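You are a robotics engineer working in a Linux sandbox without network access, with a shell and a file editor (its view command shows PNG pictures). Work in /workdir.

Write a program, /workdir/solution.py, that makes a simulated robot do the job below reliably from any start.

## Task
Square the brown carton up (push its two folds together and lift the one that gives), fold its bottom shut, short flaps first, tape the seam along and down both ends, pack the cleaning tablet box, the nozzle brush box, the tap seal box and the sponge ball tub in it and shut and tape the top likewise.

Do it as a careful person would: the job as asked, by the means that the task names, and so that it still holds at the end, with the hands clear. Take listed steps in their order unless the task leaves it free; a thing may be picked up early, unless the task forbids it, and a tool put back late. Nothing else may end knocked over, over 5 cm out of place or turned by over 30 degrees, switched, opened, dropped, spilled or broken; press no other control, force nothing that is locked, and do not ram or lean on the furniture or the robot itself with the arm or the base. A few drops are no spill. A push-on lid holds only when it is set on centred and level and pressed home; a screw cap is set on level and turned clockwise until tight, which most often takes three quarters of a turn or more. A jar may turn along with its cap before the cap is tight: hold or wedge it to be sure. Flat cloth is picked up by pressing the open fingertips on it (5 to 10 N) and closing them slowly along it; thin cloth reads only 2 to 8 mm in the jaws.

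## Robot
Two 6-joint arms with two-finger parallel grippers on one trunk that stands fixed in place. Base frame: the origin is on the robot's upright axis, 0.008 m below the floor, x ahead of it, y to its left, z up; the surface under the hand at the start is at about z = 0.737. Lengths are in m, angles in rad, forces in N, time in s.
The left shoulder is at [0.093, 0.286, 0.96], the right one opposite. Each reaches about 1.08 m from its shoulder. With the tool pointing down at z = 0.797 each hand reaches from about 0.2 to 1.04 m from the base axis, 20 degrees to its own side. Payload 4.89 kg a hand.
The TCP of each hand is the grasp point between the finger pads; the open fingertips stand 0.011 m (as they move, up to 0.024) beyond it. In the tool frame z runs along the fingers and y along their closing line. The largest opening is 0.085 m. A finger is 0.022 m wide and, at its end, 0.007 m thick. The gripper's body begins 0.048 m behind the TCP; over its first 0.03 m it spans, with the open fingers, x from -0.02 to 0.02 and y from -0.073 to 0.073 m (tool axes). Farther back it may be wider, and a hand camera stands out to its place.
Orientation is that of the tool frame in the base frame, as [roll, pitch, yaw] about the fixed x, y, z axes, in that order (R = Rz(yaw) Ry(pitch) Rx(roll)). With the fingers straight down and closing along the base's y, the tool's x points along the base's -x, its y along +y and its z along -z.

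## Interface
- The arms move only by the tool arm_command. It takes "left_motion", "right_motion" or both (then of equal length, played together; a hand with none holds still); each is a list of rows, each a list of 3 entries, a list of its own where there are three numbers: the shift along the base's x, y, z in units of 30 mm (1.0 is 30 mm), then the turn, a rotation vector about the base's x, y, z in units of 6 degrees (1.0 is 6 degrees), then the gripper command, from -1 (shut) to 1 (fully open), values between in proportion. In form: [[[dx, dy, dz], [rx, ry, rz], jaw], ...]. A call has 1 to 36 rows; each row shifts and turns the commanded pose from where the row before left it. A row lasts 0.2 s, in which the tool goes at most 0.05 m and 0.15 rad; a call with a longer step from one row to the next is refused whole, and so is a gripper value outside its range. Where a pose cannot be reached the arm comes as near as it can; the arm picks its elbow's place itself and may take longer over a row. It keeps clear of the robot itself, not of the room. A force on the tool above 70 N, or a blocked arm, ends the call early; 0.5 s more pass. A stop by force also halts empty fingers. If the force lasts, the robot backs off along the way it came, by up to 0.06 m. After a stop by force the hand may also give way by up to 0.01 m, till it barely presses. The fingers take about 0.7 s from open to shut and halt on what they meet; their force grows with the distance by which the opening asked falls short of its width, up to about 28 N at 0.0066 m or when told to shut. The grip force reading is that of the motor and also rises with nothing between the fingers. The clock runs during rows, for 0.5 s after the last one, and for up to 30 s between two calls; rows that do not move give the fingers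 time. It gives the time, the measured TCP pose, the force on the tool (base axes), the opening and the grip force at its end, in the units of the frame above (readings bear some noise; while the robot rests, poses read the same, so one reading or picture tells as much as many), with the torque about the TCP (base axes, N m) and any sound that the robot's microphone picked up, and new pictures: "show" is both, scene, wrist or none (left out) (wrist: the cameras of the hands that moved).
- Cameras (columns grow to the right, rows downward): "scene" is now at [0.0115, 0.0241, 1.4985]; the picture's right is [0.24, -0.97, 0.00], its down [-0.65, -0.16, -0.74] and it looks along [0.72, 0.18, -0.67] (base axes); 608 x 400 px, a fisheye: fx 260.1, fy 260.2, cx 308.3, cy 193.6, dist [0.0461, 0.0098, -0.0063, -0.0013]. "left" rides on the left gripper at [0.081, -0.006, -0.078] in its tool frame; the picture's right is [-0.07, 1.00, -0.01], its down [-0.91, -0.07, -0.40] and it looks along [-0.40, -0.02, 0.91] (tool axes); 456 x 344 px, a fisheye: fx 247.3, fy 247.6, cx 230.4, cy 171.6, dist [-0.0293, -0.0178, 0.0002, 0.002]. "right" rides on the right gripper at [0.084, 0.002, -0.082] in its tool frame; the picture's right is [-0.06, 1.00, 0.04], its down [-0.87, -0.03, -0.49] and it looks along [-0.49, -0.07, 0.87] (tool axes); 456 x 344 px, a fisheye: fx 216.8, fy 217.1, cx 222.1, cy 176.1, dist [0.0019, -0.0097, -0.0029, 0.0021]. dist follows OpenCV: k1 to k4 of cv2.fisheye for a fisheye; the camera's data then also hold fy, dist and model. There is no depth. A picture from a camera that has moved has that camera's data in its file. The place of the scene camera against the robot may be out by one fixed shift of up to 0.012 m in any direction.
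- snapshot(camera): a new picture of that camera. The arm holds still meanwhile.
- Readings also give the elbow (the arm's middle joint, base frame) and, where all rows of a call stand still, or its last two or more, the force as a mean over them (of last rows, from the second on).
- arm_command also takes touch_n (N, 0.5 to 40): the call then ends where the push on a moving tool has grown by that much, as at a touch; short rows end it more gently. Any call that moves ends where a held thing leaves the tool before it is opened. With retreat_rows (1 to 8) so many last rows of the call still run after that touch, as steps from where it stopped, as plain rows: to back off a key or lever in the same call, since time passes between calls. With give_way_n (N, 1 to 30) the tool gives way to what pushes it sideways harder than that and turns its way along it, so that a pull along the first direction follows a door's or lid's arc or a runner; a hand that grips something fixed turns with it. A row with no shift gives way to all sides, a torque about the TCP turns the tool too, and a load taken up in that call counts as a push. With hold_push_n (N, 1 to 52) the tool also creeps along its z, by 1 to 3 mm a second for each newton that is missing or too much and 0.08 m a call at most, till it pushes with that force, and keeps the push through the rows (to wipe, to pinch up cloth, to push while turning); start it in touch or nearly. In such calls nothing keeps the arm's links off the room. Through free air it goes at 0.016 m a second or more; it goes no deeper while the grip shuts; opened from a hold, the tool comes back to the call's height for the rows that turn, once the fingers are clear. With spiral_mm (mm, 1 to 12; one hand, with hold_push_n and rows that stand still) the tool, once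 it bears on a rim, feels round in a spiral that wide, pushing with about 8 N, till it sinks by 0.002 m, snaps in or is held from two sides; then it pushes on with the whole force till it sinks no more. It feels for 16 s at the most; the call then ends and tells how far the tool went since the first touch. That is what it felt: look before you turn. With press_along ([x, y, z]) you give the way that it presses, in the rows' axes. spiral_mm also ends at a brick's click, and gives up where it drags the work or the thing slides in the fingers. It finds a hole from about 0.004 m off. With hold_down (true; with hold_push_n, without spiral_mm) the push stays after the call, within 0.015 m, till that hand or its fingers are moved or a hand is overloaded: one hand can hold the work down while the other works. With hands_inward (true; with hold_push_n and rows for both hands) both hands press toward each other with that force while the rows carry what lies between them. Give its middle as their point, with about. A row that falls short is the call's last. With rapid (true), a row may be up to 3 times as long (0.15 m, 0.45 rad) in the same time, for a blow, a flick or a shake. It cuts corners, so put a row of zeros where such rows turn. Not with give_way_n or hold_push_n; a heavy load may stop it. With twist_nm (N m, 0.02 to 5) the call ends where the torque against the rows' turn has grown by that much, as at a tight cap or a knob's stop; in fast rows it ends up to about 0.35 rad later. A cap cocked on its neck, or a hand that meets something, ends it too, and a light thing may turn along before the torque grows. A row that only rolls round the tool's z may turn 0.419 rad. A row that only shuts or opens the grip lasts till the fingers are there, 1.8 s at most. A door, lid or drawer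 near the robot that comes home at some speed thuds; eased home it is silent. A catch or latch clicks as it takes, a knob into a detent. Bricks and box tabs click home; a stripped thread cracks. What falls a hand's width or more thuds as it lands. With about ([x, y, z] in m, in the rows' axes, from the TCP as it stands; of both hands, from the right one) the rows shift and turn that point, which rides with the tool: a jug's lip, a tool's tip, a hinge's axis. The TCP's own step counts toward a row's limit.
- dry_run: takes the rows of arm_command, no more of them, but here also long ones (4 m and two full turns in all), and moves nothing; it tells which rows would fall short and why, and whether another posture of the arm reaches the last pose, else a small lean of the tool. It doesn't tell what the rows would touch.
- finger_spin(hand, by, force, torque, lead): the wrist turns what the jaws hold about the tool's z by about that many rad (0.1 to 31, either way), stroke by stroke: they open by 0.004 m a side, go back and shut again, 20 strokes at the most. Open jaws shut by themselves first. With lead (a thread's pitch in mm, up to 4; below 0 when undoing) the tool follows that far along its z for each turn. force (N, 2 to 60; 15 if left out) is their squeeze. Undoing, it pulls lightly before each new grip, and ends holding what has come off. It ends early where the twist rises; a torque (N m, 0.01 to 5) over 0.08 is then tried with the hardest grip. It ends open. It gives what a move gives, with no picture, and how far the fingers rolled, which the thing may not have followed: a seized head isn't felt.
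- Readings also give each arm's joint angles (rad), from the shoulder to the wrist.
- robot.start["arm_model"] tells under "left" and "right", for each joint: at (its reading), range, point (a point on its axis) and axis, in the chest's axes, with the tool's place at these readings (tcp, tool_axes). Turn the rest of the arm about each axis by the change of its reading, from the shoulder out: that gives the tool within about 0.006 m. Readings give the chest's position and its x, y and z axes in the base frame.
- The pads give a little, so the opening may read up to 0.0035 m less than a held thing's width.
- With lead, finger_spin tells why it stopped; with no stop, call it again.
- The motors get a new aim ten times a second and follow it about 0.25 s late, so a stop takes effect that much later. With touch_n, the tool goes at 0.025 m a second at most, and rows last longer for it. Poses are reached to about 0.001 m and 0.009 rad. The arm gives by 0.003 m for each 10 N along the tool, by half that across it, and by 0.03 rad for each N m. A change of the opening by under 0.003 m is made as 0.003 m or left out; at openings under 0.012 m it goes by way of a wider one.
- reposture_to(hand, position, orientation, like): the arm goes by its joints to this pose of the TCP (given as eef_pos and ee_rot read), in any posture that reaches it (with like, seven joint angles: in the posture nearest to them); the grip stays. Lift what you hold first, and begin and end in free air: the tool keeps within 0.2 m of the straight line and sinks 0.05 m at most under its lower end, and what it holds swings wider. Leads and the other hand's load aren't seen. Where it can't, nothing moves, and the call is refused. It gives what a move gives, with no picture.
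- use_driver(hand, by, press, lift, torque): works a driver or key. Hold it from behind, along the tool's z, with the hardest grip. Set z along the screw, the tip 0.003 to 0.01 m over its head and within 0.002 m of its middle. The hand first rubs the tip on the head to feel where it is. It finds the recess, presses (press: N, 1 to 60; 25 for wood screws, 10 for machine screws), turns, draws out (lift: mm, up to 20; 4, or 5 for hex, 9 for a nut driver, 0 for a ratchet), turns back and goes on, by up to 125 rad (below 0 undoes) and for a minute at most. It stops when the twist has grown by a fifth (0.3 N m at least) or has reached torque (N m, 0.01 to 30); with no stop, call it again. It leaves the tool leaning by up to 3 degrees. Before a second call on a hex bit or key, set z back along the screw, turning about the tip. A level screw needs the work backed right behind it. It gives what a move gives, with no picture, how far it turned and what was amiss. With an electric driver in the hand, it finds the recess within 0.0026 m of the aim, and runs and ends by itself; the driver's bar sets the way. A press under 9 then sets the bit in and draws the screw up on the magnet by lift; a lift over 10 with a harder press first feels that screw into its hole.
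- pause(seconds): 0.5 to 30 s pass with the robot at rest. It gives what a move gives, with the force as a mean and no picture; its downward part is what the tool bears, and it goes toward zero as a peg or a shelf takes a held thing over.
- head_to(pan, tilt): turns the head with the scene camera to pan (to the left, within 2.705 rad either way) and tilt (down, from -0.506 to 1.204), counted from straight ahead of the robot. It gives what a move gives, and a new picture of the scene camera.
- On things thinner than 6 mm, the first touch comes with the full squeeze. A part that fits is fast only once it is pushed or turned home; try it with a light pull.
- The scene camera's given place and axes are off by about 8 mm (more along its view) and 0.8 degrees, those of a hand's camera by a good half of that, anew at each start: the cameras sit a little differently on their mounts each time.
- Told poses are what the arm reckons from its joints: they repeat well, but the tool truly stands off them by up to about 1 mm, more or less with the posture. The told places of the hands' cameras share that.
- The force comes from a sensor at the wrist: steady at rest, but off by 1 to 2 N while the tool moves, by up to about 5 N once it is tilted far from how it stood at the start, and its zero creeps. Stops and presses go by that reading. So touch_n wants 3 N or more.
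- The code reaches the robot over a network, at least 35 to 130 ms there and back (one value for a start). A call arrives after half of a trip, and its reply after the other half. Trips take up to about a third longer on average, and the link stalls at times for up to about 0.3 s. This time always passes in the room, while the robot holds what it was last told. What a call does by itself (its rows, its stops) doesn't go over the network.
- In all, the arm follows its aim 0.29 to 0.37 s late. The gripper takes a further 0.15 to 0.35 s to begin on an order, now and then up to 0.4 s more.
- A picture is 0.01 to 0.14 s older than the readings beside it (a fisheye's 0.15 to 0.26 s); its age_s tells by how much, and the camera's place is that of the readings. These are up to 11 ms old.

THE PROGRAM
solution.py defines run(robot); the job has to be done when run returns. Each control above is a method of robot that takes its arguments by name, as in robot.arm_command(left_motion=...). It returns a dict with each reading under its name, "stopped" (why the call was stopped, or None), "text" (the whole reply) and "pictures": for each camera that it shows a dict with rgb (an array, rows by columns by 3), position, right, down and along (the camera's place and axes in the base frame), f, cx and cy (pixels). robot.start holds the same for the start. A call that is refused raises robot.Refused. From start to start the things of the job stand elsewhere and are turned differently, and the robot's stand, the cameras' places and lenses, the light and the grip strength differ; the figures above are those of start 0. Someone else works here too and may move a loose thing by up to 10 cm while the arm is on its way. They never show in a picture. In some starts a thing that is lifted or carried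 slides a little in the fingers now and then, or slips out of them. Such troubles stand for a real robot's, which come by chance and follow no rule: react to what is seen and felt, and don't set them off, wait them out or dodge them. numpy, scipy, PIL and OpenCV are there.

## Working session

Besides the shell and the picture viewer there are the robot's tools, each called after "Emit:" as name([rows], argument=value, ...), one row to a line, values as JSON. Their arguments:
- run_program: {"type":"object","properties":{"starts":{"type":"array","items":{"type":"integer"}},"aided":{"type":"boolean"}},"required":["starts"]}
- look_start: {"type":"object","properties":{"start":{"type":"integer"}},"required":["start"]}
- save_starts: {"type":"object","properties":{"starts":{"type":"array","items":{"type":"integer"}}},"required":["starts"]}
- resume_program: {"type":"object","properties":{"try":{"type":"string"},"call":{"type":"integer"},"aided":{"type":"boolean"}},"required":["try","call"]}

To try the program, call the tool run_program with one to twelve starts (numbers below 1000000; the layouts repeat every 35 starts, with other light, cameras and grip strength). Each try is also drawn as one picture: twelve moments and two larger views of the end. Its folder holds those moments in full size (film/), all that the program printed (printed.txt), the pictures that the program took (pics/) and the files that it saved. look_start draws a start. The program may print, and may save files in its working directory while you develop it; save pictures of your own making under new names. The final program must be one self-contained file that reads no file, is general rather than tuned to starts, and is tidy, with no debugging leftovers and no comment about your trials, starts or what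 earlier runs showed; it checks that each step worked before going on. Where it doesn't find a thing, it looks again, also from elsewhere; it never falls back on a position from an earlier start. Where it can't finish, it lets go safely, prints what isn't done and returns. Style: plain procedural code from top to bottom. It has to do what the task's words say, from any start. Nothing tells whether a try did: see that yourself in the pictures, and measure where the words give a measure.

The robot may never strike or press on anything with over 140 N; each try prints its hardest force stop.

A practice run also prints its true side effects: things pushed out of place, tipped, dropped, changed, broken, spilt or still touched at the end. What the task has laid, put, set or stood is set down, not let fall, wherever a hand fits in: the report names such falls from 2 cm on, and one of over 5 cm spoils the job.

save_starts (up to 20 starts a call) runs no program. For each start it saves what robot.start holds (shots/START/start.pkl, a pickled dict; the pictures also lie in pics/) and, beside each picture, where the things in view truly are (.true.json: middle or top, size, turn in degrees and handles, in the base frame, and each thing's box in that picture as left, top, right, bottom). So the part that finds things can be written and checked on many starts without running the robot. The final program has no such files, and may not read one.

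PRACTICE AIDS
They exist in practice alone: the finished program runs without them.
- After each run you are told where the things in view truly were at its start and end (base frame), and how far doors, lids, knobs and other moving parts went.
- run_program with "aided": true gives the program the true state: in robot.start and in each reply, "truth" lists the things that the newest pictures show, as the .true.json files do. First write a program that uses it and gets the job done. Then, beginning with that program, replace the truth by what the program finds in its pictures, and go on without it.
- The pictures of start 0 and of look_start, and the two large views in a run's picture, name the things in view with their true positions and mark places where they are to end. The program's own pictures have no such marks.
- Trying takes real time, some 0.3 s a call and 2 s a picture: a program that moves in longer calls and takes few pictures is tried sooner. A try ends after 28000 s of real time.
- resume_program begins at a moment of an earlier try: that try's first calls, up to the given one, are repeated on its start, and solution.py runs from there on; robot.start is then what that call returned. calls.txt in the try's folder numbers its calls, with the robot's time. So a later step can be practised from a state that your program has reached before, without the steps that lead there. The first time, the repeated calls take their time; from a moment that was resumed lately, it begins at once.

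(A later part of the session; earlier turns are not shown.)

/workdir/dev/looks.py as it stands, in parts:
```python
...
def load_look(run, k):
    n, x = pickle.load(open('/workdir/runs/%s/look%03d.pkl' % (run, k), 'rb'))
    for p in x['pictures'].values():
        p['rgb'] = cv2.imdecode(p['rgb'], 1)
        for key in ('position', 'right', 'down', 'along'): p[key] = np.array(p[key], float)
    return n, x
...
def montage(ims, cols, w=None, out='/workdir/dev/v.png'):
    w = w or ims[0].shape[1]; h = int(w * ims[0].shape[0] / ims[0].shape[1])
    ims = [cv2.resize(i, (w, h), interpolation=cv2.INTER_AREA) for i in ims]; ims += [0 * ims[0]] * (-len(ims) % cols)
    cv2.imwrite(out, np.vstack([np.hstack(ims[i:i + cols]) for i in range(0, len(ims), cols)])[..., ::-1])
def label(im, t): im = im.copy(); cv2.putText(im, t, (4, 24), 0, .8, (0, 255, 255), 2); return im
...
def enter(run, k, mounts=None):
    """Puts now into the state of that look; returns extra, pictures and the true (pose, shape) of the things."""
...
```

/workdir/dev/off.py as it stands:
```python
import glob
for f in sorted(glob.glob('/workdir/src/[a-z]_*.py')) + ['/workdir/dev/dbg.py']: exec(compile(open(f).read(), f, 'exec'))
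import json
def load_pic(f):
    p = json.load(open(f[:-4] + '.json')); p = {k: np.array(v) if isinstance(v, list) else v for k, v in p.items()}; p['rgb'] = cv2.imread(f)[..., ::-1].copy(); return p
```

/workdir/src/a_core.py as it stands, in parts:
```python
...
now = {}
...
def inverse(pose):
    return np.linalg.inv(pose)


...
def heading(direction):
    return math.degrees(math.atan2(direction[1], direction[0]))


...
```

```bash
cd /workdir && cat src/g_tape.py src/i_pack.py; cat dev/hy.py dev/dbg.py dev/mk.sh dev/st.sh dev/lk.py
```

```text
# ---------------------------------------------------------------- taping

TAIL, HANDLE = 0.05, 0.0224
HEEL = 44  # With the hand tilted this far, the handle bears on the palm and the gun cannot sag in the jaws.
HOLDING = dict(ahead_x=(-0.09, -0.05, -0.02), ahead_lean=(-40, -15, 0), ahead_spin=(-35, 0, 35),
               aside_x=(-0.08, 0, 0.08), aside_lean_x=(-45, 0, 45), aside_lean_y=(0, 30, 55), aside_spin=(-60, 80, 220))


def gun_grip(tilt=HEEL, camera=1):
    return shift(-0.042 - 0.02 * sin(tilt), -0.0175, 0) @ turn(Y, -tilt) @ DOWN @ turn(Z, 90 - 90 * camera)


def roller_at(lid, x, z, pitch):
    """The gun upright over the seam, its roller's axle at x and z, its handle raised by pitch from the drawing direction."""
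    return lid @ shift(x, 0, z) @ turn(Y, pitch) @ turn(X, 90) @ shift(-ROLLER)


def strip(lid):
    """The gun's way up the first end and onto the lid, and from there along the seam and down the far end."""
    end = HALF[0]
    onto = [(end + x, z, 90) for x, z in ((0.04, -TAIL), (0.004, -TAIL), (0.004, -0.008), (0.009, 0.003), (0.005, 0.012),
                                          (-0.004, 0.009), (-0.05, 0.009))]
    along = [*[(x, 0.009, pitch) for x, pitch in ((0.02, 87), (-0.02, 77), (-0.06, 63))],
             *[(-end - x, z, 42) for x, z in ((-0.005, 0.007), (0.003, 0.007), (0.012, 0.006), (0.018, -0.003), (0.005, -0.003),
                                              (0.018, -0.003), (0.018, -0.015), (0.005, -0.015), (0.005, -TAIL))]]
    cut = [(-end - 0.006, -TAIL, 54), (-end - 0.04, -TAIL + 0.01, 60)]
    return [roller_at(lid, *np.transpose(part)) for part in (onto, along, cut)]


def holding_poses(lid, ahead_x, ahead_lean, ahead_spin, aside_x, aside_lean_x, aside_lean_y, aside_spin):
    """The free hand astride the seam ahead of the gun, and then beside the seam."""
    return (fingertips_at(lid @ shift(ahead_x, 0, -FINGERTIPS[0] * sin(ahead_lean)) @ turn(Z, ahead_spin), ahead_lean, 0, 0, 0.07),
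            fingertips_at(lid @ shift(aside_x, 0.056, 0.005), aside_lean_x, aside_lean_y, aside_spin))


def rate_taping(lid, grip, **holding):
    onto, along, cut = strip(lid)
    routes = onto[..., [0, 5, 6], :, :], np.concatenate([onto[..., 6:, :, :], along, cut], -3)
    ahead, aside = holding_poses(lid, **holding)
    return np.hstack([rate({"left": route @ grip, "right": pose}, {"left": 0.022, "right": gap},
                           {"left": (inverse(grip), GUN_BALLS[:-2])}, [shut_box(lid)])
                      for route, pose, gap in zip(routes, (shift(0, 0, vec(0.075, 0, 0)) @ ahead, aside), (0.07, 0))])


def rate_fetching(lid, gun):
    return rate({"left": gun @ gun_grip() @ WAY_IN}, {"left": 0.05}, work=[shut_box(lid, 0.065)])


def lay_out_work():
    """Works out where the carton has to stand for both seams to be taped, and where the gun is to lie meanwhile."""
    rim = balls_for(-vec(HALF[0], HALF[2], 0), vec(HALF[0], HALF[2], 0.03), 0.012)[:, :3]

    def rate_stand(x, y, yaw, **settings):
        room = np.min([box_distance(apply(on_table(x, y, yaw), rim), *box).min(-1) for box in loose_things()], 0)
        return np.hstack([room] + [rate_taping(on_table(x, y, yaw, height + SHUT), gun_grip(), **settings) for height in (SHUT, HALF[1])])

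    def rate_rest(x, y, yaw):
        gun = on_table(x, y, yaw, GUN_HEIGHT)
        middles = apply(gun, GUN_BALLS[:, :3])
        bench = now["table"], vec(0.03, 0.15, 0), vec(0.4, 0.6, 0.1)
        room = [(box_distance(middles, *box) - GUN_BALLS[:, 3]).min(-1) + slack for box, slack in ((bench, 0.025), (furniture()[1], 0))]
        return np.hstack(room + [rate_fetching(now["stand"] @ shift(0, 0, HALF[1] + SHUT), gun)])

    with leaving_out("carton", "gun"):
        stand = choose("work on the carton", rate_stand, x=(0.11, 0.115, 0.2), y=(0.3, 0.38, 0.47),
                       yaw=(-160, -155 - heading(now["table"][:3, 0]), -80), **HOLDING)
        now["stand"] = on_table(stand["x"], stand["y"], stand["yaw"])
        rest = choose("lay the gun ready", rate_rest, x=(0.04, 0.07, 0.25), y=(0.05, 0.065, 0.1), yaw=(-35, 0, 35))
    now["gun's rest"] = rest["x"], rest["y"], rest["yaw"]


def slide_gun(x, y, yaw):
    """Takes the gun by its handle and draws it over the table to a place."""
    way = sliding("gun", x, y, yaw)

    def route(tilt, camera):
        return way[[0, *range(7), 6]] @ shift(0, 0, 0.011 * cos(2 * tilt)) @ gun_grip(tilt, camera) @ WAY_IN[[0, *[1] * 7, 0]]

    with leaving_out("gun"):
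        chosen = choose("slide the gun", lambda side, **grip: rate_either(side, route(**grip), 0.05),
                        side=EITHER, camera=EITHER, tilt=(0, 15, 35))
    hand = hand_on(chosen["side"])
    now["gap"][hand] = 0.05
    play({hand: arrive("gun", {hand: route(chosen["tilt"], chosen["camera"])})[hand][:2]}, speed=0.07)
    close_on("gun", hand, HANDLE)
    way = sliding("gun", x, y, yaw)
    poses = route(chosen["tilt"], chosen["camera"])
    play({hand: shift(0, 0, 0.001) @ poses[1:-1]}, speed=0.06, spin=0.35)
    set_gaps(**{hand: 0.05})
    play({hand: poses[-1:]}, speed=0.08)
    note_slid("gun", way)
    if not lies_near(place_of("gun"), way[-1], 0.02, 10):
        raise RuntimeError("the gun does not lie where it should")


def fetch_gun(lid):
    """The left hand takes the gun to the seam's first end. Returns its grip, as seen there."""
    rest, grip = place_of("gun"), gun_grip()
    first = strip(lid)[0][0]
    make_way("right", [rest @ grip @ STAND_OFF, first @ grip])
    take("gun", "left", grip, 0.05, HANDLE, GUN_BALLS)
    carry(first)
    gun = see_off_table("gun", measured("left") @ inverse(grip), "left")
    if gun is None or not lies_near(gun, first, 0.025, 14):
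        raise RuntimeError("the gun does not sit right in the hand")
    now["load"]["left"] = inverse(measured("left")) @ gun, GUN_BALLS
    return inverse(gun) @ measured("left")


def draw_tape(end, grip):
    """The right hand holds the flaps shut while the left one draws the tape up one end, along the seam and down the other."""
    lid = lid_frame()
    with leaving_out("carton"):
        holding = choose("tape the seam", lambda **holding: rate_taping(lid, grip, **holding), **HOLDING)
    now["gap"]["right"] = 0.07
    travel("right", shift(0, 0, 0.075) @ holding_poses(lid, **holding)[0])
    look_again("carton")
    ahead, aside = holding_poses(lid_frame(), **holding)
    play({"right": shift(0, 0, vec(0.075, -0.009)) @ ahead}, speed=0.05)
    note_folds(flaps(end, True), 90)
    look_again("carton")
    lid, free = lid_frame(), feel("left")
    play({"left": strip(lid)[0][:2] @ grip}, speed=0.04)
    lid = lid @ shift(-press("left", -lid[:3, 0], 6, 0.0018, free, 0.02), 0, 0)
    play({"left": strip(lid)[0][2:6] @ grip}, speed=0.04)
    grip = shift(press("left", -Z, 6, 0.0005, free, 0.012), 0, 0) @ grip
    onto, along, cut = strip(lid)
    play({"left": onto[6:] @ grip}, speed=0.05)
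    play({"right": [shift(0, 0, 0.03) @ ahead]}, speed=0.05)
    now["gap"]["right"] = 0
    travel("right", shift(0, 0, 0.03) @ aside)
    play({"right": [shift(0, 0, -0.008) @ aside]}, speed=0.05)
    play({"left": along @ grip}, speed=0.05)
    play({"left": cut @ grip}, speed=0.05, spin=0.25)
    play({"right": [shift(0, 0, 0.04) @ aside]}, speed=0.08)


def check_tape(end):
    """Looks from both ends whether the flaps stay shut and the seam and the ends are more orange than the board beside them."""
    lid, shares = lid_frame(), []
    band = np.array([(HALF[0], 0, -z) for z in (0.012, 0.02, 0.028)] + [(x, 0, -0.002) for x in (0.1, 0.08, 0.06, 0.04, 0.02)])
    for side in SIDE.values():
        out = lid @ turn(Z, 90 - 90 * side)
        hand = go_and_view(HANDS, apply(out, band[3]), distance=(0.17, 0.2, 0.28), elevation=(35, 50, 62),
                           bearing=heading(out[:3, 0]) + vec(-35, 0, 35), facing=heading(out[:3, 0]) + vec(120, 180, 240))
        picture, = take_pictures(hand)
        points = apply(into_camera(picture) @ out, band[:, None] + np.outer([-0.01, 0.01, -0.045, 0.045], Y))
        orange = sample(picture, picture["tones"], points)[0] @ vec(1, 0, -1)
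        shares += list(orange[:, :2].min(1) - orange[:, 2:].mean(1))
    now["support"] = np.array(shares)
    see("carton", with_folds(flaps(end, True), SET * 90))
    if folds(flaps(end, True)).min() < 80 or np.sort(shares)[1] < 0.08:
        raise RuntimeError("the tape does not lie along the seam and down both ends")


def tape_seam(end):
    stand_up(end, 0.005)
    if not lies_near(place_of("gun"), on_table(*now["gun's rest"], GUN_HEIGHT), 0.025, 12):
        slide_gun(*now["gun's rest"])
    grip = fetch_gun(lid_frame())
    draw_tape(end, grip)
    rest = now["held"]["origin"]
    make_way("right", [rest @ grip @ STAND_OFF, aim("left")])
    put(rest)
    check_tape(end)


def put_gun_back():
    """Slides the parcel clear of the table's edge and of the gun's place, and the gun back there."""
    slide_carton(on_table(0.18, max(now["gun's place"][1] + 0.33, 0.42), heading(now["stand"][:3, 0] @ now["table"][:3, :3])))
    slide_gun(*now["gun's place"])


# ---------------------------------------------------------------- packing
# The open hand only fits in along the carton's middle, so the goods go in two stacks.

STACK_AT = {SEALS: 0.066, TUB: 0.066, TABLETS: -0.036, BRUSHES: -0.036}
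BELOW = {TUB: SEALS, BRUSHES: TABLETS}


def goods_grip(name, half, spin, lean):
    spin = spin if name == TUB else 90 - 90 * spin
    return fingertips_at(turn(Z, spin) @ shift(0, 0, half[2] - 0.018), lean, 0, 0, 2 * half[1]), spin


def pack(name):
    """Sets one of the goods down on its stack in the carton. Returns False if no hand has room to take it."""
    half = now["shapes"][name]
    x, gap = STACK_AT[name], min(2 * half[1] + 0.018, OPEN)
    floor = 2 * BOARD + sum(height for packed, height in now["packed"].items() if STACK_AT[packed] == x)
    lid = lid_frame()

    def grip_and_goal(spin, lean):
        grip, spin = goods_grip(name, half, spin, lean)
        return grip, lid @ shift(x, 0, floor + half[2] - 2 * SHUT) @ turn(Z, 180 * (x > 0) - spin)

    hand, grip, goal, spare = plan_move(name, grip_and_goal, gap, lean=(4, 7, 14) if x > 0 else (-8, 0, 6),
                                        spin=(-180, 0, 180) if name == TUB else EITHER)
    if spare < 0.022:
        return False
    rise = shift(0, 0, OVER_FLAPS - floor)
    make_way(other(hand), [place_of(name) @ grip @ STAND_OFF, goal @ grip, rise @ goal @ grip])
    take(name, hand, grip, gap, 2 * half[1], balls_for(-half, half, 0.015))
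    carry(rise @ goal)
    goal = look_again("carton") @ goal
    put(goal, rise[2, 3])
    play({hand: [rise @ goal @ grip]}, speed=0.08)
    if see_off_table(name, goal, hand) is None:
        raise RuntimeError(f"the {name} does not lie where it was put")
    now["packed"][name] = 2 * half[2]
    del now["things"][name]
    return True


def slide_clear(name):
    """Draws one of the goods to where a hand can take it. Returns False if there is no room for that."""
    half = now["shapes"][name]
    x, y, yaw, height = table_place(name)
    balls = balls_for(-half, half, 0.012)

    def rating(side, x, y, **leans):
        way = sliding(name, x, y, yaw)
        grips = [rate({hand: way[:, -1:] @ goods_grip(SEALS, half, spin, 4)[0] @ WAY_IN}, {hand: OPEN}).min(1, keepdims=True)
                 for hand in HANDS for spin in (1, -1)]
        return np.hstack([rate_either(side, dragging(way, height * Z, **leans), 0), room_along(way, balls), np.max(grips, 0) - 0.015])

    with leaving_out(name):
        chosen, spare = search(rating, side=EITHER, x=(0.06, x, 0.36), y=(0.45, y, 0.75), **LEANING)
    if spare < ROOM_NEEDED:
        return False
    hand, way = hand_on(chosen.pop("side")), sliding(name, chosen.pop("x"), chosen.pop("y"), yaw)
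    drag(name, {hand: dragging(way, height * Z, **chosen)}, 7)
    note_slid(name, way)
    return True


def pack_next():
    """Packs one more of the goods, the lower ones of the stacks first if they can be had."""
    stand_up(TOP)
    if folds(flaps(TOP, True)).max() > -8:
        fold_pair(TOP, True, -45, 4)
    waiting = [name for name in GOODS if name not in now["packed"]]
    due = [name for name in waiting if BELOW.get(name) not in waiting]
    for _ in range(4 if waiting else 0):
        for names in (due, waiting):
            if any(pack(name) for name in names):
                return
            if any(slide_clear(name) for name in names):
                break
    if waiting:
        raise RuntimeError("no hand has room to take the " + " or the ".join(waiting))

# vision-driven run that only logs against the truth
import traceback
LOOKS = [0]; STRICT = False; QUIET = .016
def true_carton():
    K, th = true_K(); B = K @ shift(.075 * cos(th), 0, .0035 + .075 * sin(th)); f = now['shapes']['carton'].copy(); f[0] = th
    for i, k in enumerate('%s %s flap' % (w, e) for e in ('bottom', 'top') for w in ('left', 'right', 'front', 'back')):
        if k in TRUTH and TRUTH[k]['n'] == now['robot'].n: f[i + 1] = TRUTH[k]['now']
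    return B, f
def off(a, b):
    d, r = step_between(a, b); return '(%.0f %.0f %.0f|%.0f)' % (*(d * 1000), np.degrees(np.linalg.norm(r)))
_take = take_pictures
def take_pictures(*cameras):
    n0 = now['robot'].n; P = _take(*cameras); n = now['robot'].n
    for t in TRUTH.values():
        if t['n'] > n0: t['n'] = n
    LOOKS[0] += 1; f = sys._getframe(1)
    dump('look%03d.pkl' % LOOKS[0], what=f.f_locals.get('name', f.f_code.co_name), truth={k: t for k, t in TRUTH.items() if t['n'] == n}, by=' '.join(sys._getframe(i).f_code.co_name for i in (1, 2, 3)),
         pictures={p['camera']: dict({k: v for k, v in p.items() if k not in ('tones', 'balls')}, rgb=cv2.imencode('.png', p['rgb'])[1]) for p in P})
    return P
def versus(name, pose):
    try:
        if name == 'carton': P, f = true_carton(); e = np.abs(f - now['shapes'][name]).max()
        else:
            P = true_things({k: t for k, t in TRUTH.items() if t['n'] == now['robot'].n or name in GOODS or 'stand' not in now})[name][0]; e = 0
            if name == TUB: P[:3, :3] = pose[:3, :3]
            if name in GOODS and P[:3, 0] @ pose[:3, 0] < 0: P = P @ turn(Z, 180)
    except Exception: return ''
    return ('' if lies_near(P, pose, .0027, 2) else ' ERR' + off(P, pose)) + (' fold%.0f' % e if e > 7 else '')
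_track = track
def track(name, pictures, guesses):
    old = now['things'].get(name); ok = _track(name, pictures, guesses); msg = ''
    if ok and old and name != 'leaflet' and not lies_near(old[0], place_of(name), .012, 6): msg += ' moved' + off(old[0], place_of(name))
    if ok and len(pictures) > 1 and ('stand' in now or len(pictures) > 3): msg += versus(name, place_of(name))
    if msg or now['support'] < .56: print('  L%d %s %.2f%s' % (LOOKS[0], name[:3], now['support'], msg))
    return ok
_sot = see_off_table
def see_off_table(name, pose, hand):
    P = _sot(name, pose, hand); msg = '' if P is None else versus(name, P) + ('' if lies_near(P, pose, .005, 3) else ' slid' + off(pose, P))
    if msg or now['support'] < .5: print('  L%d off-table %s %.2f%s' % (LOOKS[0], name[:3], now['support'], msg))
    return P
_see = see
def see(name, *shapes):
    if np.size(now.get('support', 0)) > 2: print('  tape', *np.sort(now['support'])[[0, 1, 8]].round(2), 'rip', now['heard'].count('rip'), 'snap', now['heard'].count('snap')); now['heard'] = ''
    _see(name, *shapes)
_steps = steps
def steps():
    def wrapped(i, name, step):
        def f():
            now['reading'] = now['robot'].pause(seconds=.5)
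            if i not in DONE: dump('s%d.pkl' % i, step=i); print('S%d@%d' % (i, now['robot'].n), end=' '); DONE.add(i)
            try: step()
            except Exception as e:
                print('[%d] L%d' % (now['robot'].n, LOOKS[0]), '/'.join(f.name for f in traceback.extract_tb(e.__traceback__)[1:]), end=' '); raise
            if i == 0: print('table %.4f' % now['table'][2, 3])
        return name, f
    return [wrapped(i, *s) for i, s in enumerate(_steps())][FIRST[0]:globals().get('LAST', 99)]
DONE = set(); FIRST = [0]; _begin = begin
def begin(robot):
    _begin(Spy(robot))
    if 'STATE' in globals():
        import base64, zlib
        n, extra = pickle.loads(zlib.decompress(base64.b64decode(STATE))); n.pop('reading'); now.update(n); FIRST[0] = extra['step']

# ---------------------------------------------------------------- development helpers
import pickle, time
np.set_printoptions(precision=4, suppress=True, linewidth=200)
TRUTH = {}
LOG = []
class Spy:
    def __init__(s, r):
        s.r = r; s.start = r.start; s.Refused = r.Refused; s.n = 0; s.note(r.start)
    def note(s, o):
        for t in o.get('truth') or []:
            TRUTH[t['name'].replace('brown carton ', '')] = dict(t, n=s.n)
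    def __getattr__(s, k):
        f = getattr(s.r, k)
        def g(**kw):
            o = f(**kw); s.n += 1; s.note(o)
            if o.get('stopped') and 'touch_n' not in kw: print('  [%d] STOP' % s.n, o['stopped'])
            ex = [l for l in o['text'].split('\n') if l and not l.startswith(('clock', 'left_', 'right_', 'chest', 'head', 'left joints', 'right joints', 'taken', 'stops so far', 'stopped', 'hardest'))]
            ex = [l for l in ex if set(l.replace(',', '').split()) != {'heard:', 'rip'}]
            if ex and VERBOSE: print('  [%d]' % s.n, ex)
            if k == 'pause' and kw['seconds'] > 1 and 'K' in now and 'pictures' in o: st('paused'); snap('scene'); angles()
            return o
        return g
VERBOSE = True
def st(tag='', *hands):
    K = now.get('K', np.eye(4)); R = K[:3, :3]
    f = lambda v, n: ' '.join('%.*f' % (n, x) for x in v)
    print('[%d]' % now['robot'].n, tag, *['%s p(%s) e(%s) F(%s) w%.1f' % (h[0].upper(), f((inverse(K) @ measured(h))[:3, 3] * 1000, 0), f((measured(h)[:3, 3] - aim(h)[:3, 3]) @ R * 1000, 0), f(force(h) @ R, 1), opening(h) * 1000) for h in hands or HANDS])
def snap(*cams):
    for c in cams: o = now['robot'].snapshot(camera=c)
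    return o['pictures'][c]
def angles():
    n = now['robot'].n
    print('     ', *['%s%s=%.0f' % (k[0], k.split()[1][0].upper(), t['now']) for k, t in sorted(TRUTH.items(), key=lambda kv: kv[0].split()[::-1]) if 'now' in t and t['n'] == n])
def go(h, *poses, **kw):
    return play({h: list(poses)}, **kw)
_play = play
def play(routes, *a, **kw):
    if 'table' in now:
        steps = fill_in(now['aim'], {h: routes.get(h, [aim(h)]) for h in HANDS}, 0.03, 0.1); B = {}; msg = []
        for h in HANDS:
            P = np.array(steps[h]); q, left = solve_joints(h, P)
            m, r = B[h] = body_balls(h, P, q, now['gap'][h], now['load'][h])
            if h not in routes: continue
            v = dict(part=(box_distance(m, now['table'], PARTITION_LOW, PARTITION_HIGH) - r).min(), wall=(box_distance(m, *furniture()[2]) - r).min(), body=min((box_distance(m, *b) - r).min() for b in furniture()[3:]), reach=left.min(), lim=np.minimum(q - JOINT_LOW, JOINT_HIGH - q).min() / 10, sing=np.abs(q[:, 4]).min() / 10,
                     tab=(box_distance(m, now['table'], vec(0, 0, -.04), vec(.8, .84, 0)) - r)[:, r > 0.012].min() + 0.01)
            msg += ['%s %s %.3f' % (h, k, x) for k, x in v.items() if x < dict(tab=0, lim=.002, reach=.002).get(k, .012)]
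        d = (np.linalg.norm(B['left'][0][:, :, None] - B['right'][0][:, None], axis=-1) - B['left'][1][:, None] - B['right'][1]).min()
        if d < 0.012: msg.append('arms %.3f' % d)
        if msg: print('  [%d] model:' % (now['robot'].n + 1), msg, sys._getframe(1).f_code.co_name, sys._getframe(1).f_lineno)
        if any(('part -' in m or 'wall -' in m or 'arms -' in m) and float(m.split()[-1]) < -.006 for m in msg): raise RuntimeError('model')
    why = _play(routes, *a, **kw)
    if 'leant' in now['reading']['text'] and STRICT: snap('scene'); raise RuntimeError('stop')
    return why
STRICT = True
def setup(robot, s=None):
    robot = Spy(robot); begin(robot)
    if s is not None:
        t = TABLES[str(s % 35)]; now['table'] = shift(t[:3]) @ turn(Z, math.degrees(t[3]))
    return robot
def flat_frame(s):
    top, yaw = INSIDE[str(s % 35)]
    K = shift(top) @ turn(Z, yaw) @ shift(0, 0.0445, 0); K[2, 3] = now['table'][2, 3]
    return K
def tipped(point, z, xh, gap):
    return frame(vec(*point), z, xh) @ shift(0, 0, -fingertip(gap))
def lean(d, deg):
    return -Z * math.cos(math.radians(deg)) - unit(d) * math.sin(math.radians(deg))
TABLES = {'0': [0.3971, -0.1174, 0.737, -0.574], '1': [0.1795, -0.1913, 0.732, -0.7181], '2': [0.2553, -0.1841, 0.723, -0.5247], '3': [0.3803, -0.1112, 0.723, -0.5769], '4': [0.2602, -0.2275, 0.723, -0.7255], '5': [0.2716, -0.1065, 0.737, -0.1473], '6': [0.2298, -0.1985, 0.725, -0.9491], '7': [0.2277, -0.2143, 0.724, -0.8893], '8': [0.2347, -0.1251, 0.734, -0.753], '9': [0.1938, -0.213, 0.737, -0.763], '10': [0.286, -0.0743, 0.739, -0.0461], '11': [0.2152, -0.1882, 0.723, -0.9996], '12': [0.3216, -0.1723, 0.734, -0.6546], '13': [0.2105, -0.2098, 0.727, -1.0269], '14': [0.2708, -0.2571, 0.74, -0.7073], '15': [0.2171, -0.1781, 0.724, -0.8871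], '16': [0.2946, -0.2062, 0.731, -0.8476], '17': [0.1966, -0.2346, 0.728, -0.9862], '18': [0.1642, -0.2398, 0.74, -0.9989], '19': [0.1874, -0.1153, 0.731, -0.728], '20': [0.2144, -0.2405, 0.725, -0.9378], '21': [0.2177, -0.1769, 0.724, -0.8218], '22': [0.2377, -0.3778, 0.728, -0.5292], '23': [0.2472, -0.2716, 0.723, -0.7588], '24': [0.2862, -0.1772, 0.732, -0.6731], '25': [0.2233, -0.2108, 0.728, -0.9422], '26': [0.3267, -0.1929, 0.736, -0.7019], '27': [0.2134, -0.2583, 0.724, -0.6861], '28': [0.2189, -0.1739, 0.732, -0.8191], '29': [0.2813, -0.0659, 0.726, -0.5448], '30': [0.2963, -0.2706, 0.733, -0.6729], '31': [0.2404, -0.2447, 0.731, -0.73], '32': [0.2506, -0.1781, 0.735, -0.8418], '33': [0.167, -0.163, 0.723, -0.6902], '34': [0.2711, -0.2069, 0.734, -0.5443]}
INSIDE = {'0': ([0.724, 0.173, 0.816], -110.0), '1': ([0.545, 0.128, 0.81], -125.0), '2': ([0.699, 0.149, 0.802], -122.0), '3': ([0.704, 0.207, 0.801], -124.0), '4': ([0.669, 0.006, 0.801], -151.0), '5': ([0.588, 0.356, 0.816], -111.0), '6': ([0.709, -0.024, 0.803], -164.0), '7': ([0.745, -0.065, 0.802], -144.0), '8': ([0.646, 0.09, 0.813], -108.0), '9': ([0.604, 0.047, 0.816], -134.0), '10': ([0.436, 0.393, 0.817], -93.0), '11': ([0.736, -0.106, 0.801], -163.0), '12': ([0.686, 0.042, 0.812], -76.0), '13': ([0.664, -0.068, 0.806], -159.0), '14': ([0.676, 0.048, 0.818], -142.0), '15': ([0.622, 0.045, 0.803], -123.0), '16': ([0.73, 0.002, 0.81], -166.0), '17': ([0.634, -0.158, 0.807], -64.0), '18': ([0.636, -0.143, 0.818], -130.0), '19': ([0.628, 0.194, 0.809], -108.0), '20': ([0.583, -0.052, 0.804], -131.0), '21': ([0.671, 0.03, 0.802], -133.0), '22': ([0.518, -0.078, 0.807], -117.0), '23': ([0.705, -0.044, 0.801], -126.0), '24': ([0.661, 0.12, 0.811], -133.0), '25': ([0.687, -0.034, 0.807], -143.0), '26': ([0.707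, 0.083, 0.815], -132.0), '27': ([0.547, -0.086, 0.802], -44.0), '28': ([0.683, 0.03, 0.81], -132.0), '29': ([0.63, 0.285, 0.805], -134.0), '30': ([0.668, 0.016, 0.812], -129.0), '31': ([0.592, -0.001, 0.81], -113.0), '32': ([0.698, 0.077, 0.814], -143.0), '33': ([0.67, 0.084, 0.801], 180.0), '34': ([0.637, 0.14, 0.813], -115.0)}
GUNS = {'0': ([0.659, -0.168, 0.766], -2.0), '1': ([0.412, -0.263, 0.761], 18.0), '2': ([0.504, -0.163, 0.752], -22.0), '3': ([0.583, -0.136, 0.752], 18.0), '4': ([0.57, -0.328, 0.752], -7.0), '5': ([0.501, 0.025, 0.766], -57.0), '6': ([0.408, -0.291, 0.754], -56.0), '7': ([0.464, -0.308, 0.753], -54.0), '8': ([0.522, -0.249, 0.763], -69.0), '9': ([0.4, -0.286, 0.766], 9.0), '10': ([0.469, 0.046, 0.768], -31.0), '11': ([0.455, -0.377, 0.752], -33.0), '12': ([0.6, -0.266, 0.763], -25.0), '13': ([0.462, -0.371, 0.756], -25.0), '14': ([0.501, -0.317, 0.769], -1.0), '15': ([0.486, -0.338, 0.753], 4.0), '16': ([0.544, -0.27, 0.76], -67.0), '17': ([0.456, -0.294, 0.757], -93.0), '18': ([0.434, -0.408, 0.769], -47.0), '19': ([0.463, -0.197, 0.76], 33.0), '20': ([0.477, -0.411, 0.754], -35.0), '21': ([0.439, -0.276, 0.753], -41.0), '22': ([0.48, -0.425, 0.757], -30.0), '23': ([0.537, -0.362, 0.752], -51.0), '24': ([0.477, -0.25, 0.761], 11.0), '25': ([0.408, -0.338, 0.757], -54.0), '26': ([0.532, -0.207, 0.765], -34.0), '27': ([0.472, -0.358, 0.753], -50.0), '28': ([0.483, -0.264, 0.761], -17.0), '29': ([0.546, -0.096, 0.755], -16.0), '30': ([0.488, -0.347, 0.762], 20.0), '31': ([0.497, -0.314, 0.76], -41.0), '32': ([0.475, -0.269, 0.764], -6.0), '33': ([0.378, -0.204, 0.752], -5.0), '34': ([0.546, -0.235, 0.763], 17.0)}
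def true_K():
    """Carton frame (origin on the outer face of the front wall) from the newest truth."""
    n = max(t['n'] for t in TRUTH.values()); T = {k: t for k, t in TRUTH.items() if t['n'] == n and 'pivot' in t}
    th = next((t['now'] if k != 'back wall' else 180 - t['now'] for k, t in T.items() if 'wall' in k), 90)
    c, s = math.cos(math.radians(th)), math.sin(math.radians(th)); d = vec(c, 0, s); o = vec(0, 0, .0035); nr = vec(s, 0, -c)
    M = {'left wall': o - .11 * X + .075 * d - .00175 * nr, 'right wall': o + .11 * X + .075 * d + .00175 * nr, 'back wall': o + .15 * d + .00175 * Z, 'front wall': o / 2}
    a, b = [], []
    for k, t in T.items():
        w = k.split()
        if w[1] == 'wall': a.append(M[k]); b.append(t['centre'])
        else:
            sg = 1 if w[1] == 'top' else -1
            p = M[w[0] + ' wall'] + sg * Y * (.047 if w[0] in ('left', 'right') else .0507)
            ax = np.cross(sg * Y, {'left': nr, 'right': -nr, 'front': Z, 'back': -Z}[w[0]])
            a += [p, p + .1 * ax, p - .1 * ax]; b += [t['pivot'], vec(*t['pivot']) + .1 * vec(*t['axis']), vec(*t['pivot']) - .1 * vec(*t['axis'])]
    a, b = np.array(a), np.array(b)
    K = np.eye(4); K[:3, :3] = Rotation.align_vectors(b - b.mean(0), a - a.mean(0))[0].as_matrix(); K[:3, 3] = b.mean(0) - K[:3, :3] @ a.mean(0)
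    e = np.abs(apply(K, a) - b).max()
    if e > .003: print('true_K resid', e)
    return K, th
def table_of(s):
    t = TABLES[str(s % 35)]; return shift(t[:3]) @ turn(Z, math.degrees(t[3])) @ shift(0, -.01, 0)
_search = search; QUIET = .028
import sys
_rate_log = []
def search(rating, **ranges):
    t = time.time(); p, m = _search(rating, **ranges); now['spare'] = []
    f = sys._getframe(1)
    while f.f_code.co_name in ('choose', 'plan_move', 'plan_slide'): f = f.f_back
    what = f.f_code.co_name + ' ' + str(f.f_locals.get('name', ''))[:3]
    v = rating(**{k: np.array([[v]]) for k, v in p.items()}); LOG.append((what, m))
    if m < QUIET: print('  plan %s %.3f@%d/%d' % (what, m, v.argmin(), v.size), fmt(p) if len(p) < 11 else '', '|', ' '.join('%d%s.%s=%.3f@%d' % (i, k[0][0], k[1], v.min(), v.argmin()) for i, sp in enumerate(now['spare']) for k, v in sp.items() if m - 1e-4 < v.min() < m + .004))
    return p, m
def fmt(p): return ' '.join('%s=%.*f' % (k.replace('left_', 'l').replace('right_', 'r')[:5], 2 if abs(v) < 1 else 0, v) for k, v in p.items())
def true_things(T=None):
    out = {}
    for k, t in (T or TRUTH).items():
        if 'size' in t and 'centre' in t and k != 'brown carton':
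            P = shift(t['centre']) @ turn(Z, t['yaw']); h = vec(*t['size']) / 2
            if 'gun' in k: out['gun'] = (P, BOXES["gun"])
            else: out[k] = (P, [(-h, h)])
    out.setdefault('carton leaflet', (now['table'], [(vec(.44, .1, 0), vec(.7, .72, .27))]))
    return out
_fw = find_way
def dump(name, **extra):
    pickle.dump((dict({k: v for k, v in now.items() if k not in ('robot', 'spare')}, reading={k: v for k, v in now['reading'].items() if k != 'pictures'}), extra), open(name, 'wb'))
def find_way(hand, start, goal, boxes, margin):
    t = time.time(); c = _fw(hand, start, goal, boxes, margin)
    if c is None or time.time() - t > 3:
        r = clearance(hand, np.array([start, goal]), boxes, standing_balls(other(hand)))
        print('  way', hand, margin, c and len(c), '%.1fs' % (time.time() - t), start.round(2), goal.round(2), r.min(1).round(3), r.argmin(1))
        if c is None: dump('way.pkl', args=(hand, start, goal, boxes, margin))
    return c
def mark(name, **extra):
    now['reading'] = now['robot'].pause(seconds=.5); dump(name + '.pkl', **extra); print('MARK', name, 'clock', now['reading']['clock'])
def restore(robot):
    import base64, zlib
    robot = setup(robot); n, extra = pickle.loads(zlib.decompress(base64.b64decode(STATE))); n.pop('reading'); now.update(n); return robot, extra
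#!/bin/bash
# usage: mk.sh exp.py  -> solution.py from core + debug + experiment
cd /workdir; cat src/[a-z]_*.py dev/dbg.py "$@" > solution.py; python3 -m py_compile solution.py
#!/bin/bash
# usage: st.sh run name -> dev/state.py and the call number to resume from
cd /workdir; python3 - "$@" <<'P'
import sys, glob, base64, zlib, pickle
d = glob.glob('runs/%s*' % sys.argv[1])[0]; b = open(glob.glob(d + '/**/%s.pkl' % sys.argv[2], recursive=True)[0], 'rb').read()
open('dev/state.py', 'w').write('STATE = %r\n' % base64.b64encode(zlib.compress(b)).decode())
t = pickle.loads(b)[0]['reading']['clock']
print(d, min((abs(float(l.split()[1]) - t), l) for l in open(d + '/calls.txt') if 'pause' in l)[1])
P
exec(open('/workdir/dev/looks.py').read())
ims=[]
for a in sys.argv[2:]:
    n,x=load_look(sys.argv[1],int(a[:-1])); c=dict(s='scene',l='left',r='right')[a[-1]]; im=x['pictures'][c]['rgb']
    ims.append(label(cv2.resize(im[75:285,170:448],(456,344),interpolation=cv2.INTER_CUBIC) if c=='scene' else im,a))
montage(ims,min(len(ims),4),400)
```

```bash
cd /workdir && export OMP_NUM_THREADS=1 OPENBLAS_NUM_THREADS=1 && cat runs/079*/printed.txt | cut -c1-250; python3 dev/lk.py 079 16s 17s 18s 19s 16l 17r 18l 19l; cat dev/looks.py
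```

```text
S0@1   L11 lea 0.39
table 0.7287
S1@46   plan lay_out_work  0.011@3/4 x=0.11 y=0.08 yaw=-23 | 0l.room=0.011@1
S2@47 S3@62   [103] STOP stopped in row 3 (right hand): the held thing left the tool; the commanded pose is now the measured one
  L17 car 0.73 moved(20 -4 -0|2)
S4@112   L19 car 0.70 moved(8 -31 0|18) ERR(2 -2 0|0)
  plan clamp_and_move  0.003@1/9 lrock=-21 llean=31 lcame=1 rrock=-59 rlean=28 rcame=1 | 0r.work=0.003@3 0r.joints=0.003@1
[131] L19 <lambda>/stand_up/slide_carton/clamp_and_move/choose Trouble while standing it bottom up: there is no room to clamp the carton
  plan clamp_and_move  0.003@1/9 lrock=-21 llean=31 lcame=1 rrock=-59 rlean=28 rcame=1 | 0r.work=0.003@3 0r.joints=0.003@1
[134] L19 <lambda>/stand_up/slide_carton/clamp_and_move/choose Trouble while standing it bottom up: there is no room to clamp the carton
  plan clamp_and_move  0.003@1/9 lrock=-21 llean=31 lcame=1 rrock=-59 rlean=28 rcame=1 | 0r.work=0.003@3 0r.joints=0.003@1
[137] L19 <lambda>/stand_up/slide_carton/clamp_and_move/choose Trouble while standing it bottom up: there is no room to clamp the carton
  plan clamp_and_move  0.003@1/9 lrock=-21 llean=31 lcame=1 rrock=-59 rlean=28 rcame=1 | 0r.work=0.003@3 0r.joints=0.003@1
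[140] L19 <lambda>/stand_up/slide_carton/clamp_and_move/choose Trouble while standing it bottom up: there is no room to clamp the carton
Not done: standing it bottom up, folding the bottom, taping the bottom, turning the carton over, packing the goods, folding the top, taping the top, putting the tape gun back, taking the hands away
exec(open('/workdir/dev/off.py').read())
def load_look(run, k):
    n, x = pickle.load(open('/workdir/runs/%s/look%03d.pkl' % (run, k), 'rb'))
    for p in x['pictures'].values():
        p['rgb'] = cv2.imdecode(p['rgb'], 1)
        for key in ('position', 'right', 'down', 'along'): p[key] = np.array(p[key], float)
    return n, x
def count(run): return len(glob.glob('/workdir/runs/%s/look*.pkl' % run))
def montage(ims, cols, w=None, out='/workdir/dev/v.png'):
    w = w or ims[0].shape[1]; h = int(w * ims[0].shape[0] / ims[0].shape[1])
    ims = [cv2.resize(i, (w, h), interpolation=cv2.INTER_AREA) for i in ims]; ims += [0 * ims[0]] * (-len(ims) % cols)
    cv2.imwrite(out, np.vstack([np.hstack(ims[i:i + cols]) for i in range(0, len(ims), cols)])[..., ::-1])
def label(im, t): im = im.copy(); cv2.putText(im, t, (4, 24), 0, .8, (0, 255, 255), 2); return im
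exec(open('/workdir/dev/aid.py').read().split('def see(name)')[0])
def enter(run, k, mounts=None):
    """Puts now into the state of that look; returns extra, pictures and the true (pose, shape) of the things."""
    n, x = load_look(run, k); now.clear(); now.update(n); upgrade(); now['mounts'] = mounts or dict.fromkeys(CAMERAS, np.eye(4))
    TRUTH.clear(); TRUTH.update(x['truth'])
    class R: n = max([t['n'] for t in TRUTH.values()] + [0])
    now['robot'] = R; T = {k: (P, b[0][1]) for k, (P, b) in true_things().items() if k != 'carton leaflet'}
    try: T['carton'] = true_carton()
    except Exception: pass
    return x, [prepared(c, p) for c, p in x['pictures'].items()], T
def upgrade():
    if 'shapes' not in now:
        now['shapes'] = {"carton": now['folds'], "gun": vec(), "leaflet": vec(), **{name: vec(*SIZES[name]) / 2 for name in GOODS}}; now['things'].pop('carton leaflet')
        now['shapes'].update({k: now['things'][k][1][0][1] for k in GOODS if k in now['things']})
    now['folds'] = now['shapes']['carton']
def draw(p, model, scenery, zoom=2, crop=None):
    im = cv2.resize(p['rgb'], None, fx=zoom, fy=zoom, interpolation=cv2.INTER_CUBIC); m = into_camera(p) @ model
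    o, s, a, side = outline(m, into_camera(p) @ scenery, .008); k = in_sight(p, (m[o] @ s)[:, :3, 0]); o, s, side = o[k], s[k], side[k]; px = (project(p, (m[o] @ s)[:, :3, 0])[0] + .5) * zoom - .5
    for q, t in zip(px, side): cv2.circle(im, tuple(np.rint(q * 16).astype(int)), 20, (0, 255, 0) if t else (0, 255, 255), -1, cv2.LINE_AA, 4)
    if crop and len(px):
        c = (px.min(0) + px.max(0)) / 2; r = int((px.max(0) - px.min(0)).max() * 1.15) + 10
        im = cv2.resize(cv2.getRectSubPix(im, (r, r), tuple(map(float, c))), (crop, crop), interpolation=cv2.INTER_AREA)
    elif crop: im = cv2.resize(im, (crop, crop))
    return im
def true_mounts(run):
    """Camera corrections from the true places of the carton."""
    import os; f = '/workdir/runs/%s/mounts.pkl' % run
    if not os.path.exists(f):
        P = []
        for k in range(2, min(count(run), 30) + 1):
            x, ps, T = enter(run, k)
            if 'carton' in T and not now['held']: P += [dict(p, m=T['carton'][0] @ model_of('carton', T['carton'][1])) for p in ps]
        M = {}
        for c in CAMERAS:
            v, q = fit([p for p in P if p['camera'] == c], lambda v, p: inverse(p['told'] @ mount_of(v)) @ p['m'], vec(*[.006] * 3, *[.01] * 3) * (1 + (c == 'scene')), room_model(now['table']))
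            M[c] = mount_of(v); print(run, c, (v[:3] * 1000).round(1), np.degrees(v[3:]).round(2), q.round(2))
        pickle.dump(M, open(f, 'wb'))
    return pickle.load(open(f, 'rb'))
sys.path.insert(0, '/workdir/dev'); from lay import truth
def enter_start(s):
    class R: start = pickle.load(open('/workdir/shots/%d/start.pkl' % s, 'rb'))
    begin(R); now['table'] = table_of(s)
    T = {k: (P, b[0][1]) for k, (P, b) in true_things(truth(s % 35)).items() if k != 'carton leaflet'}; T['carton'] = flat_frame(s) @ shift(.075, 0, .0061), vec(2, *[0] * 8)
    return [prepared(c, R.start['pictures'][c]) for c in CAMERAS], TTraceback (most recent call last):
  File "/workdir/dev/lk.py", line 4, in <module>
    n,x=load_look(sys.argv[1],int(a[:-1])); c=dict(s='scene',l='left',r='right')[a[-1]]; im=x['pictures'][c]['rgb']
        ~~~~~~~~~^^^^^^^^^^^^^^^^^^^^^^^^^
  File "<string>", line 3, in load_look
FileNotFoundError: [Errno 2] No such file or directory: '/workdir/runs/079/look016.pkl'
```

View /workdir/dev/v.png

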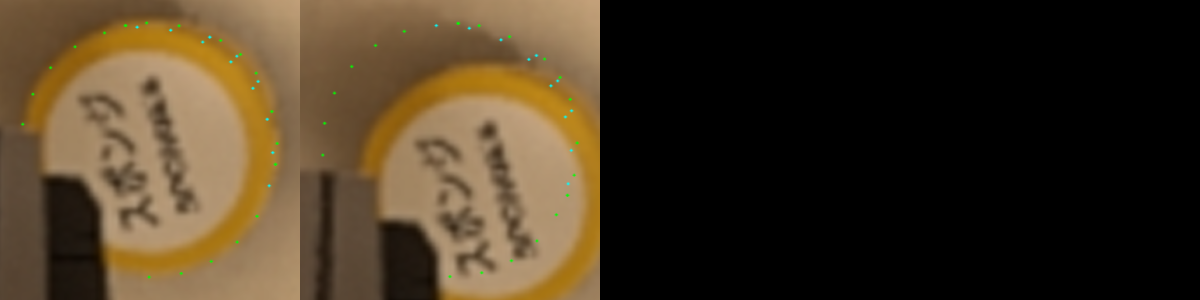

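```bash
cd /workdir && export OMP_NUM_THREADS=1 OPENBLAS_NUM_THREADS=1 && cat > dev/lk.py <<'E'
exec(open('/workdir/dev/looks.py').read())
import os
ims=[]; run=os.path.basename(glob.glob('/workdir/runs/%s*' % sys.argv[1])[0])
for a in sys.argv[2:]:
    n,x=load_look(run,int(a[:-1])); c=dict(s='scene',l='left',r='right')[a[-1]]
    if c not in x['pictures']: print(a, 'has only', list(x['pictures'])); continue
    im=x['pictures'][c]['rgb']
    ims.append(label(cv2.resize(im[75:285,170:448],(456,344),interpolation=cv2.INTER_CUBIC) if c=='scene' else im,a))
montage(ims,min(len(ims),4),400)
E
python3 dev/lk.py 079 16s 17s 18s 19s 16l 17r 18l 19l; sed -n 100,130p runs/079*/calls.txt | cut -c1-150
```

```text
100 223.5 s arm_command
101 228.1 s arm_command
102 232.0 s arm_command
103 233.7 s arm_command
104 235.0 s arm_command
105 242.5 s arm_command
106 244.8 s arm_command
107 257.4 s pause
108 261.4 s arm_command
109 262.4 s pause
110 262.5 s snapshot
111 262.6 s snapshot
112 264.0 s pause
113 267.7 s arm_command
114 275.7 s arm_command
115 280.2 s arm_command
116 281.3 s pause
117 281.4 s snapshot
118 281.5 s snapshot
119 283.7 s arm_command
120 285.6 s arm_command
121 286.9 s arm_command
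122 295.4 s arm_command
123 300.6 s arm_command
124 303.1 s arm_command
125 305.0 s arm_command
126 307.1 s arm_command
127 308.6 s arm_command
128 309.7 s pause
129 309.8 s snapshot
130 309.9 s snapshot
```

View /workdir/dev/v.png

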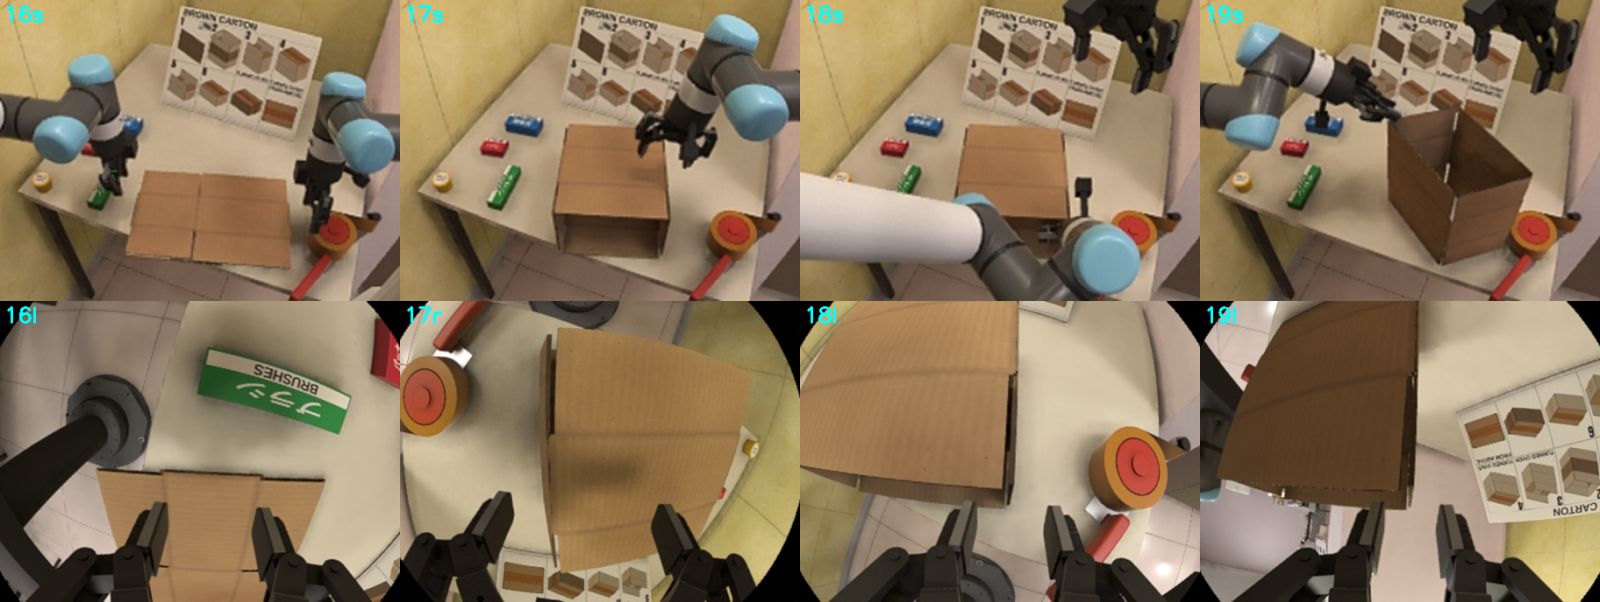

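```bash
cd /workdir && export OMP_NUM_THREADS=1 OPENBLAS_NUM_THREADS=1 && cat > dev/sh.py <<'E'
exec(open('/workdir/dev/looks.py').read())
import os
run=os.path.basename(glob.glob('/workdir/runs/%s*' % sys.argv[1])[0])
for k in range(int(sys.argv[2]), int(sys.argv[3]) + 1):
    x, ps, T = enter(run, k)
    if 'carton' in T:
        P = inverse(now['table']) @ T['carton'][0]
        print(k, x['what'][:8], x['by'][:44].ljust(44), P[:3, 3].round(3), round(heading(P[:3, 0])), T['carton'][1].round(0), ''.join(c[0] for c in x['pictures']))
    else: print(k, x['what'][:8], x['by'][:44])
E
python3 dev/sh.py 079 15 19; grep -h -A12 "S3@" runs/077*/printed.txt | head -5 | cut -c1-200
```

```text
15 carton take_pictures see see                        [0.117 0.352 0.006] -75 [2. 0. 0. 0. 0. 0. 0. 0. 0.] slr
16 carton take_pictures see see                        [0.117 0.352 0.006] -75 [ 2.  0. -0.  0.  0.  0.  0.  0.  0.] slr
17 carton take_pictures see see                        [0.134 0.359 0.078] -73 [92. -0.  0.  0.  0.  0. -0.  0.  0.] sr
18 carton take_pictures see see                        [0.134 0.359 0.078] -73 [92. -0.  0.  0.  0.  0. -0.  0.  0.] sl
19 carton take_pictures see see                        [0.13  0.278 0.126] 53 [76. -0.  0.  0. -2.  0. -0.  0. -0.] slr
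S2@25 S3@40   plan plan  -0.030@1/14 twist=1 camer=-1 sway=16 | 0r.things=-0.030@1
   [66] carton off (3 -8 -0|4)
  plan plan  0.018@1/14 twist=-1 camer=1 sway=30 | 0r.things=0.018@1
   [94] carton off (2 -4 -0|3)
  plan plan  0.018@1/14 twist=-1 camer=1 sway=30 | 0r.things=0.018@1
```

```bash
cd /workdir && cat dev/t11.py dev/off.py; cat dev/ed.py; cat dev/v2.py
```

```text
exec(open('/workdir/dev/fake.py').read())
import os
QUIET=float(os.environ.get('Q',.015)); STRICT=False
def see(name,*a): pass
def see_off_table(name,pose,hand): return pose
def close_on(name,hand,width): set_gaps(**{hand:width})
def still_held(): return True
def press(*a): return .002
def take_pictures(*c): return [dict(camera=k,told=np.eye(4),tones=0) for k in c]
def sample(p,i,points): return np.zeros(points.shape)+np.outer([1,1,0,0],X),
def calibrate(*a): pass
def fit_table(*a): pass
def feel_table(): pass
Fake.head_to=lambda s,**k: dict(s.o)
def job(robot,T,s):
    global find_table,find,find_leaflet
    TT=true_things(T); now['things']={}
    def find_table(p): now['table']=table_of(s)
    def find_leaflet(p):
        L=T.get('carton leaflet'); note('leaflet',shift(*L['centre'][:2],now['table'][2,3])@turn(Z,L['yaw']+90)@shift(-.098,0,0) if L else on_table(.47,.42,0))
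    def find(name,p):
        if name=='carton': note(name,flat_frame(s)@shift(.075,0,.0061))
        else:
            if name in GOODS: now['shapes'][name]=TT[name][1][0][1]
            note(name,TT[name][0])
        return True
    for name,step in steps()[:int(os.environ.get('N',99))]: step()
sweep(job)
import glob
for f in sorted(glob.glob('/workdir/src/[a-z]_*.py')) + ['/workdir/dev/dbg.py']: exec(compile(open(f).read(), f, 'exec'))
import json
def load_pic(f):
    p = json.load(open(f[:-4] + '.json')); p = {k: np.array(v) if isinstance(v, list) else v for k, v in p.items()}; p['rgb'] = cv2.imread(f)[..., ::-1].copy(); return p
def ed(path, *pairs):
    s = open('/workdir/' + path).read()
    for a, b in zip(pairs[::2], pairs[1::2]):
        if isinstance(a, tuple):
            i = s.index(a[0]); j = s.index(a[1], i) if a[1] else len(s); s = s[:i] + b + s[j:]
        else:
            assert a in s, a
            s = s.replace(a, b)
    open('/workdir/' + path, 'w').write(s)
exec(open('/workdir/dev/looks.py').read())
from multiprocessing import Pool
def err(a,b,per=360): return '%d/%d'%(1000*np.linalg.norm((a-b)[:2,3]),abs(wrap(heading(a[:3,0])-heading(b[:3,0]),per)))
def job(s):
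    global BORNE_OUT; BORNE_OUT=0
    ps,T=enter_start(s); t=time.time(); find_table(ps[:1]); o='%2d T %s %.2f'%(s,err(now['table'],table_of(s)),now['support'])
    find_leaflet(ps[:1]); L=truth(s).get('carton leaflet'); o+=' L %.2f %.2f %d %.2f'%(*table_place('leaflet')[:3],now['support'])
    if L: o+=' (%d %d|%d)'%(*apply(inverse(place_of('leaflet')),L['centre'])[:2]*1000,wrap(L['yaw']+90-heading(place_of('leaflet')[:3,0])))
    for k in ('carton','gun',*GOODS):
        if find(k,ps[:1]) and k in T: o+=' %s %s %.2f'%(k[:2],err(place_of(k),T[k][0],1 if k==TUB else 180 if k in GOODS else 360),now['support'])
    return o+' %ds'%(time.time()-t)
with Pool(2) as P:
    for r in P.imap(job,[int(a) for a in sys.argv[1:]] or range(35)): print(r.replace(' 0.',' .'))
```

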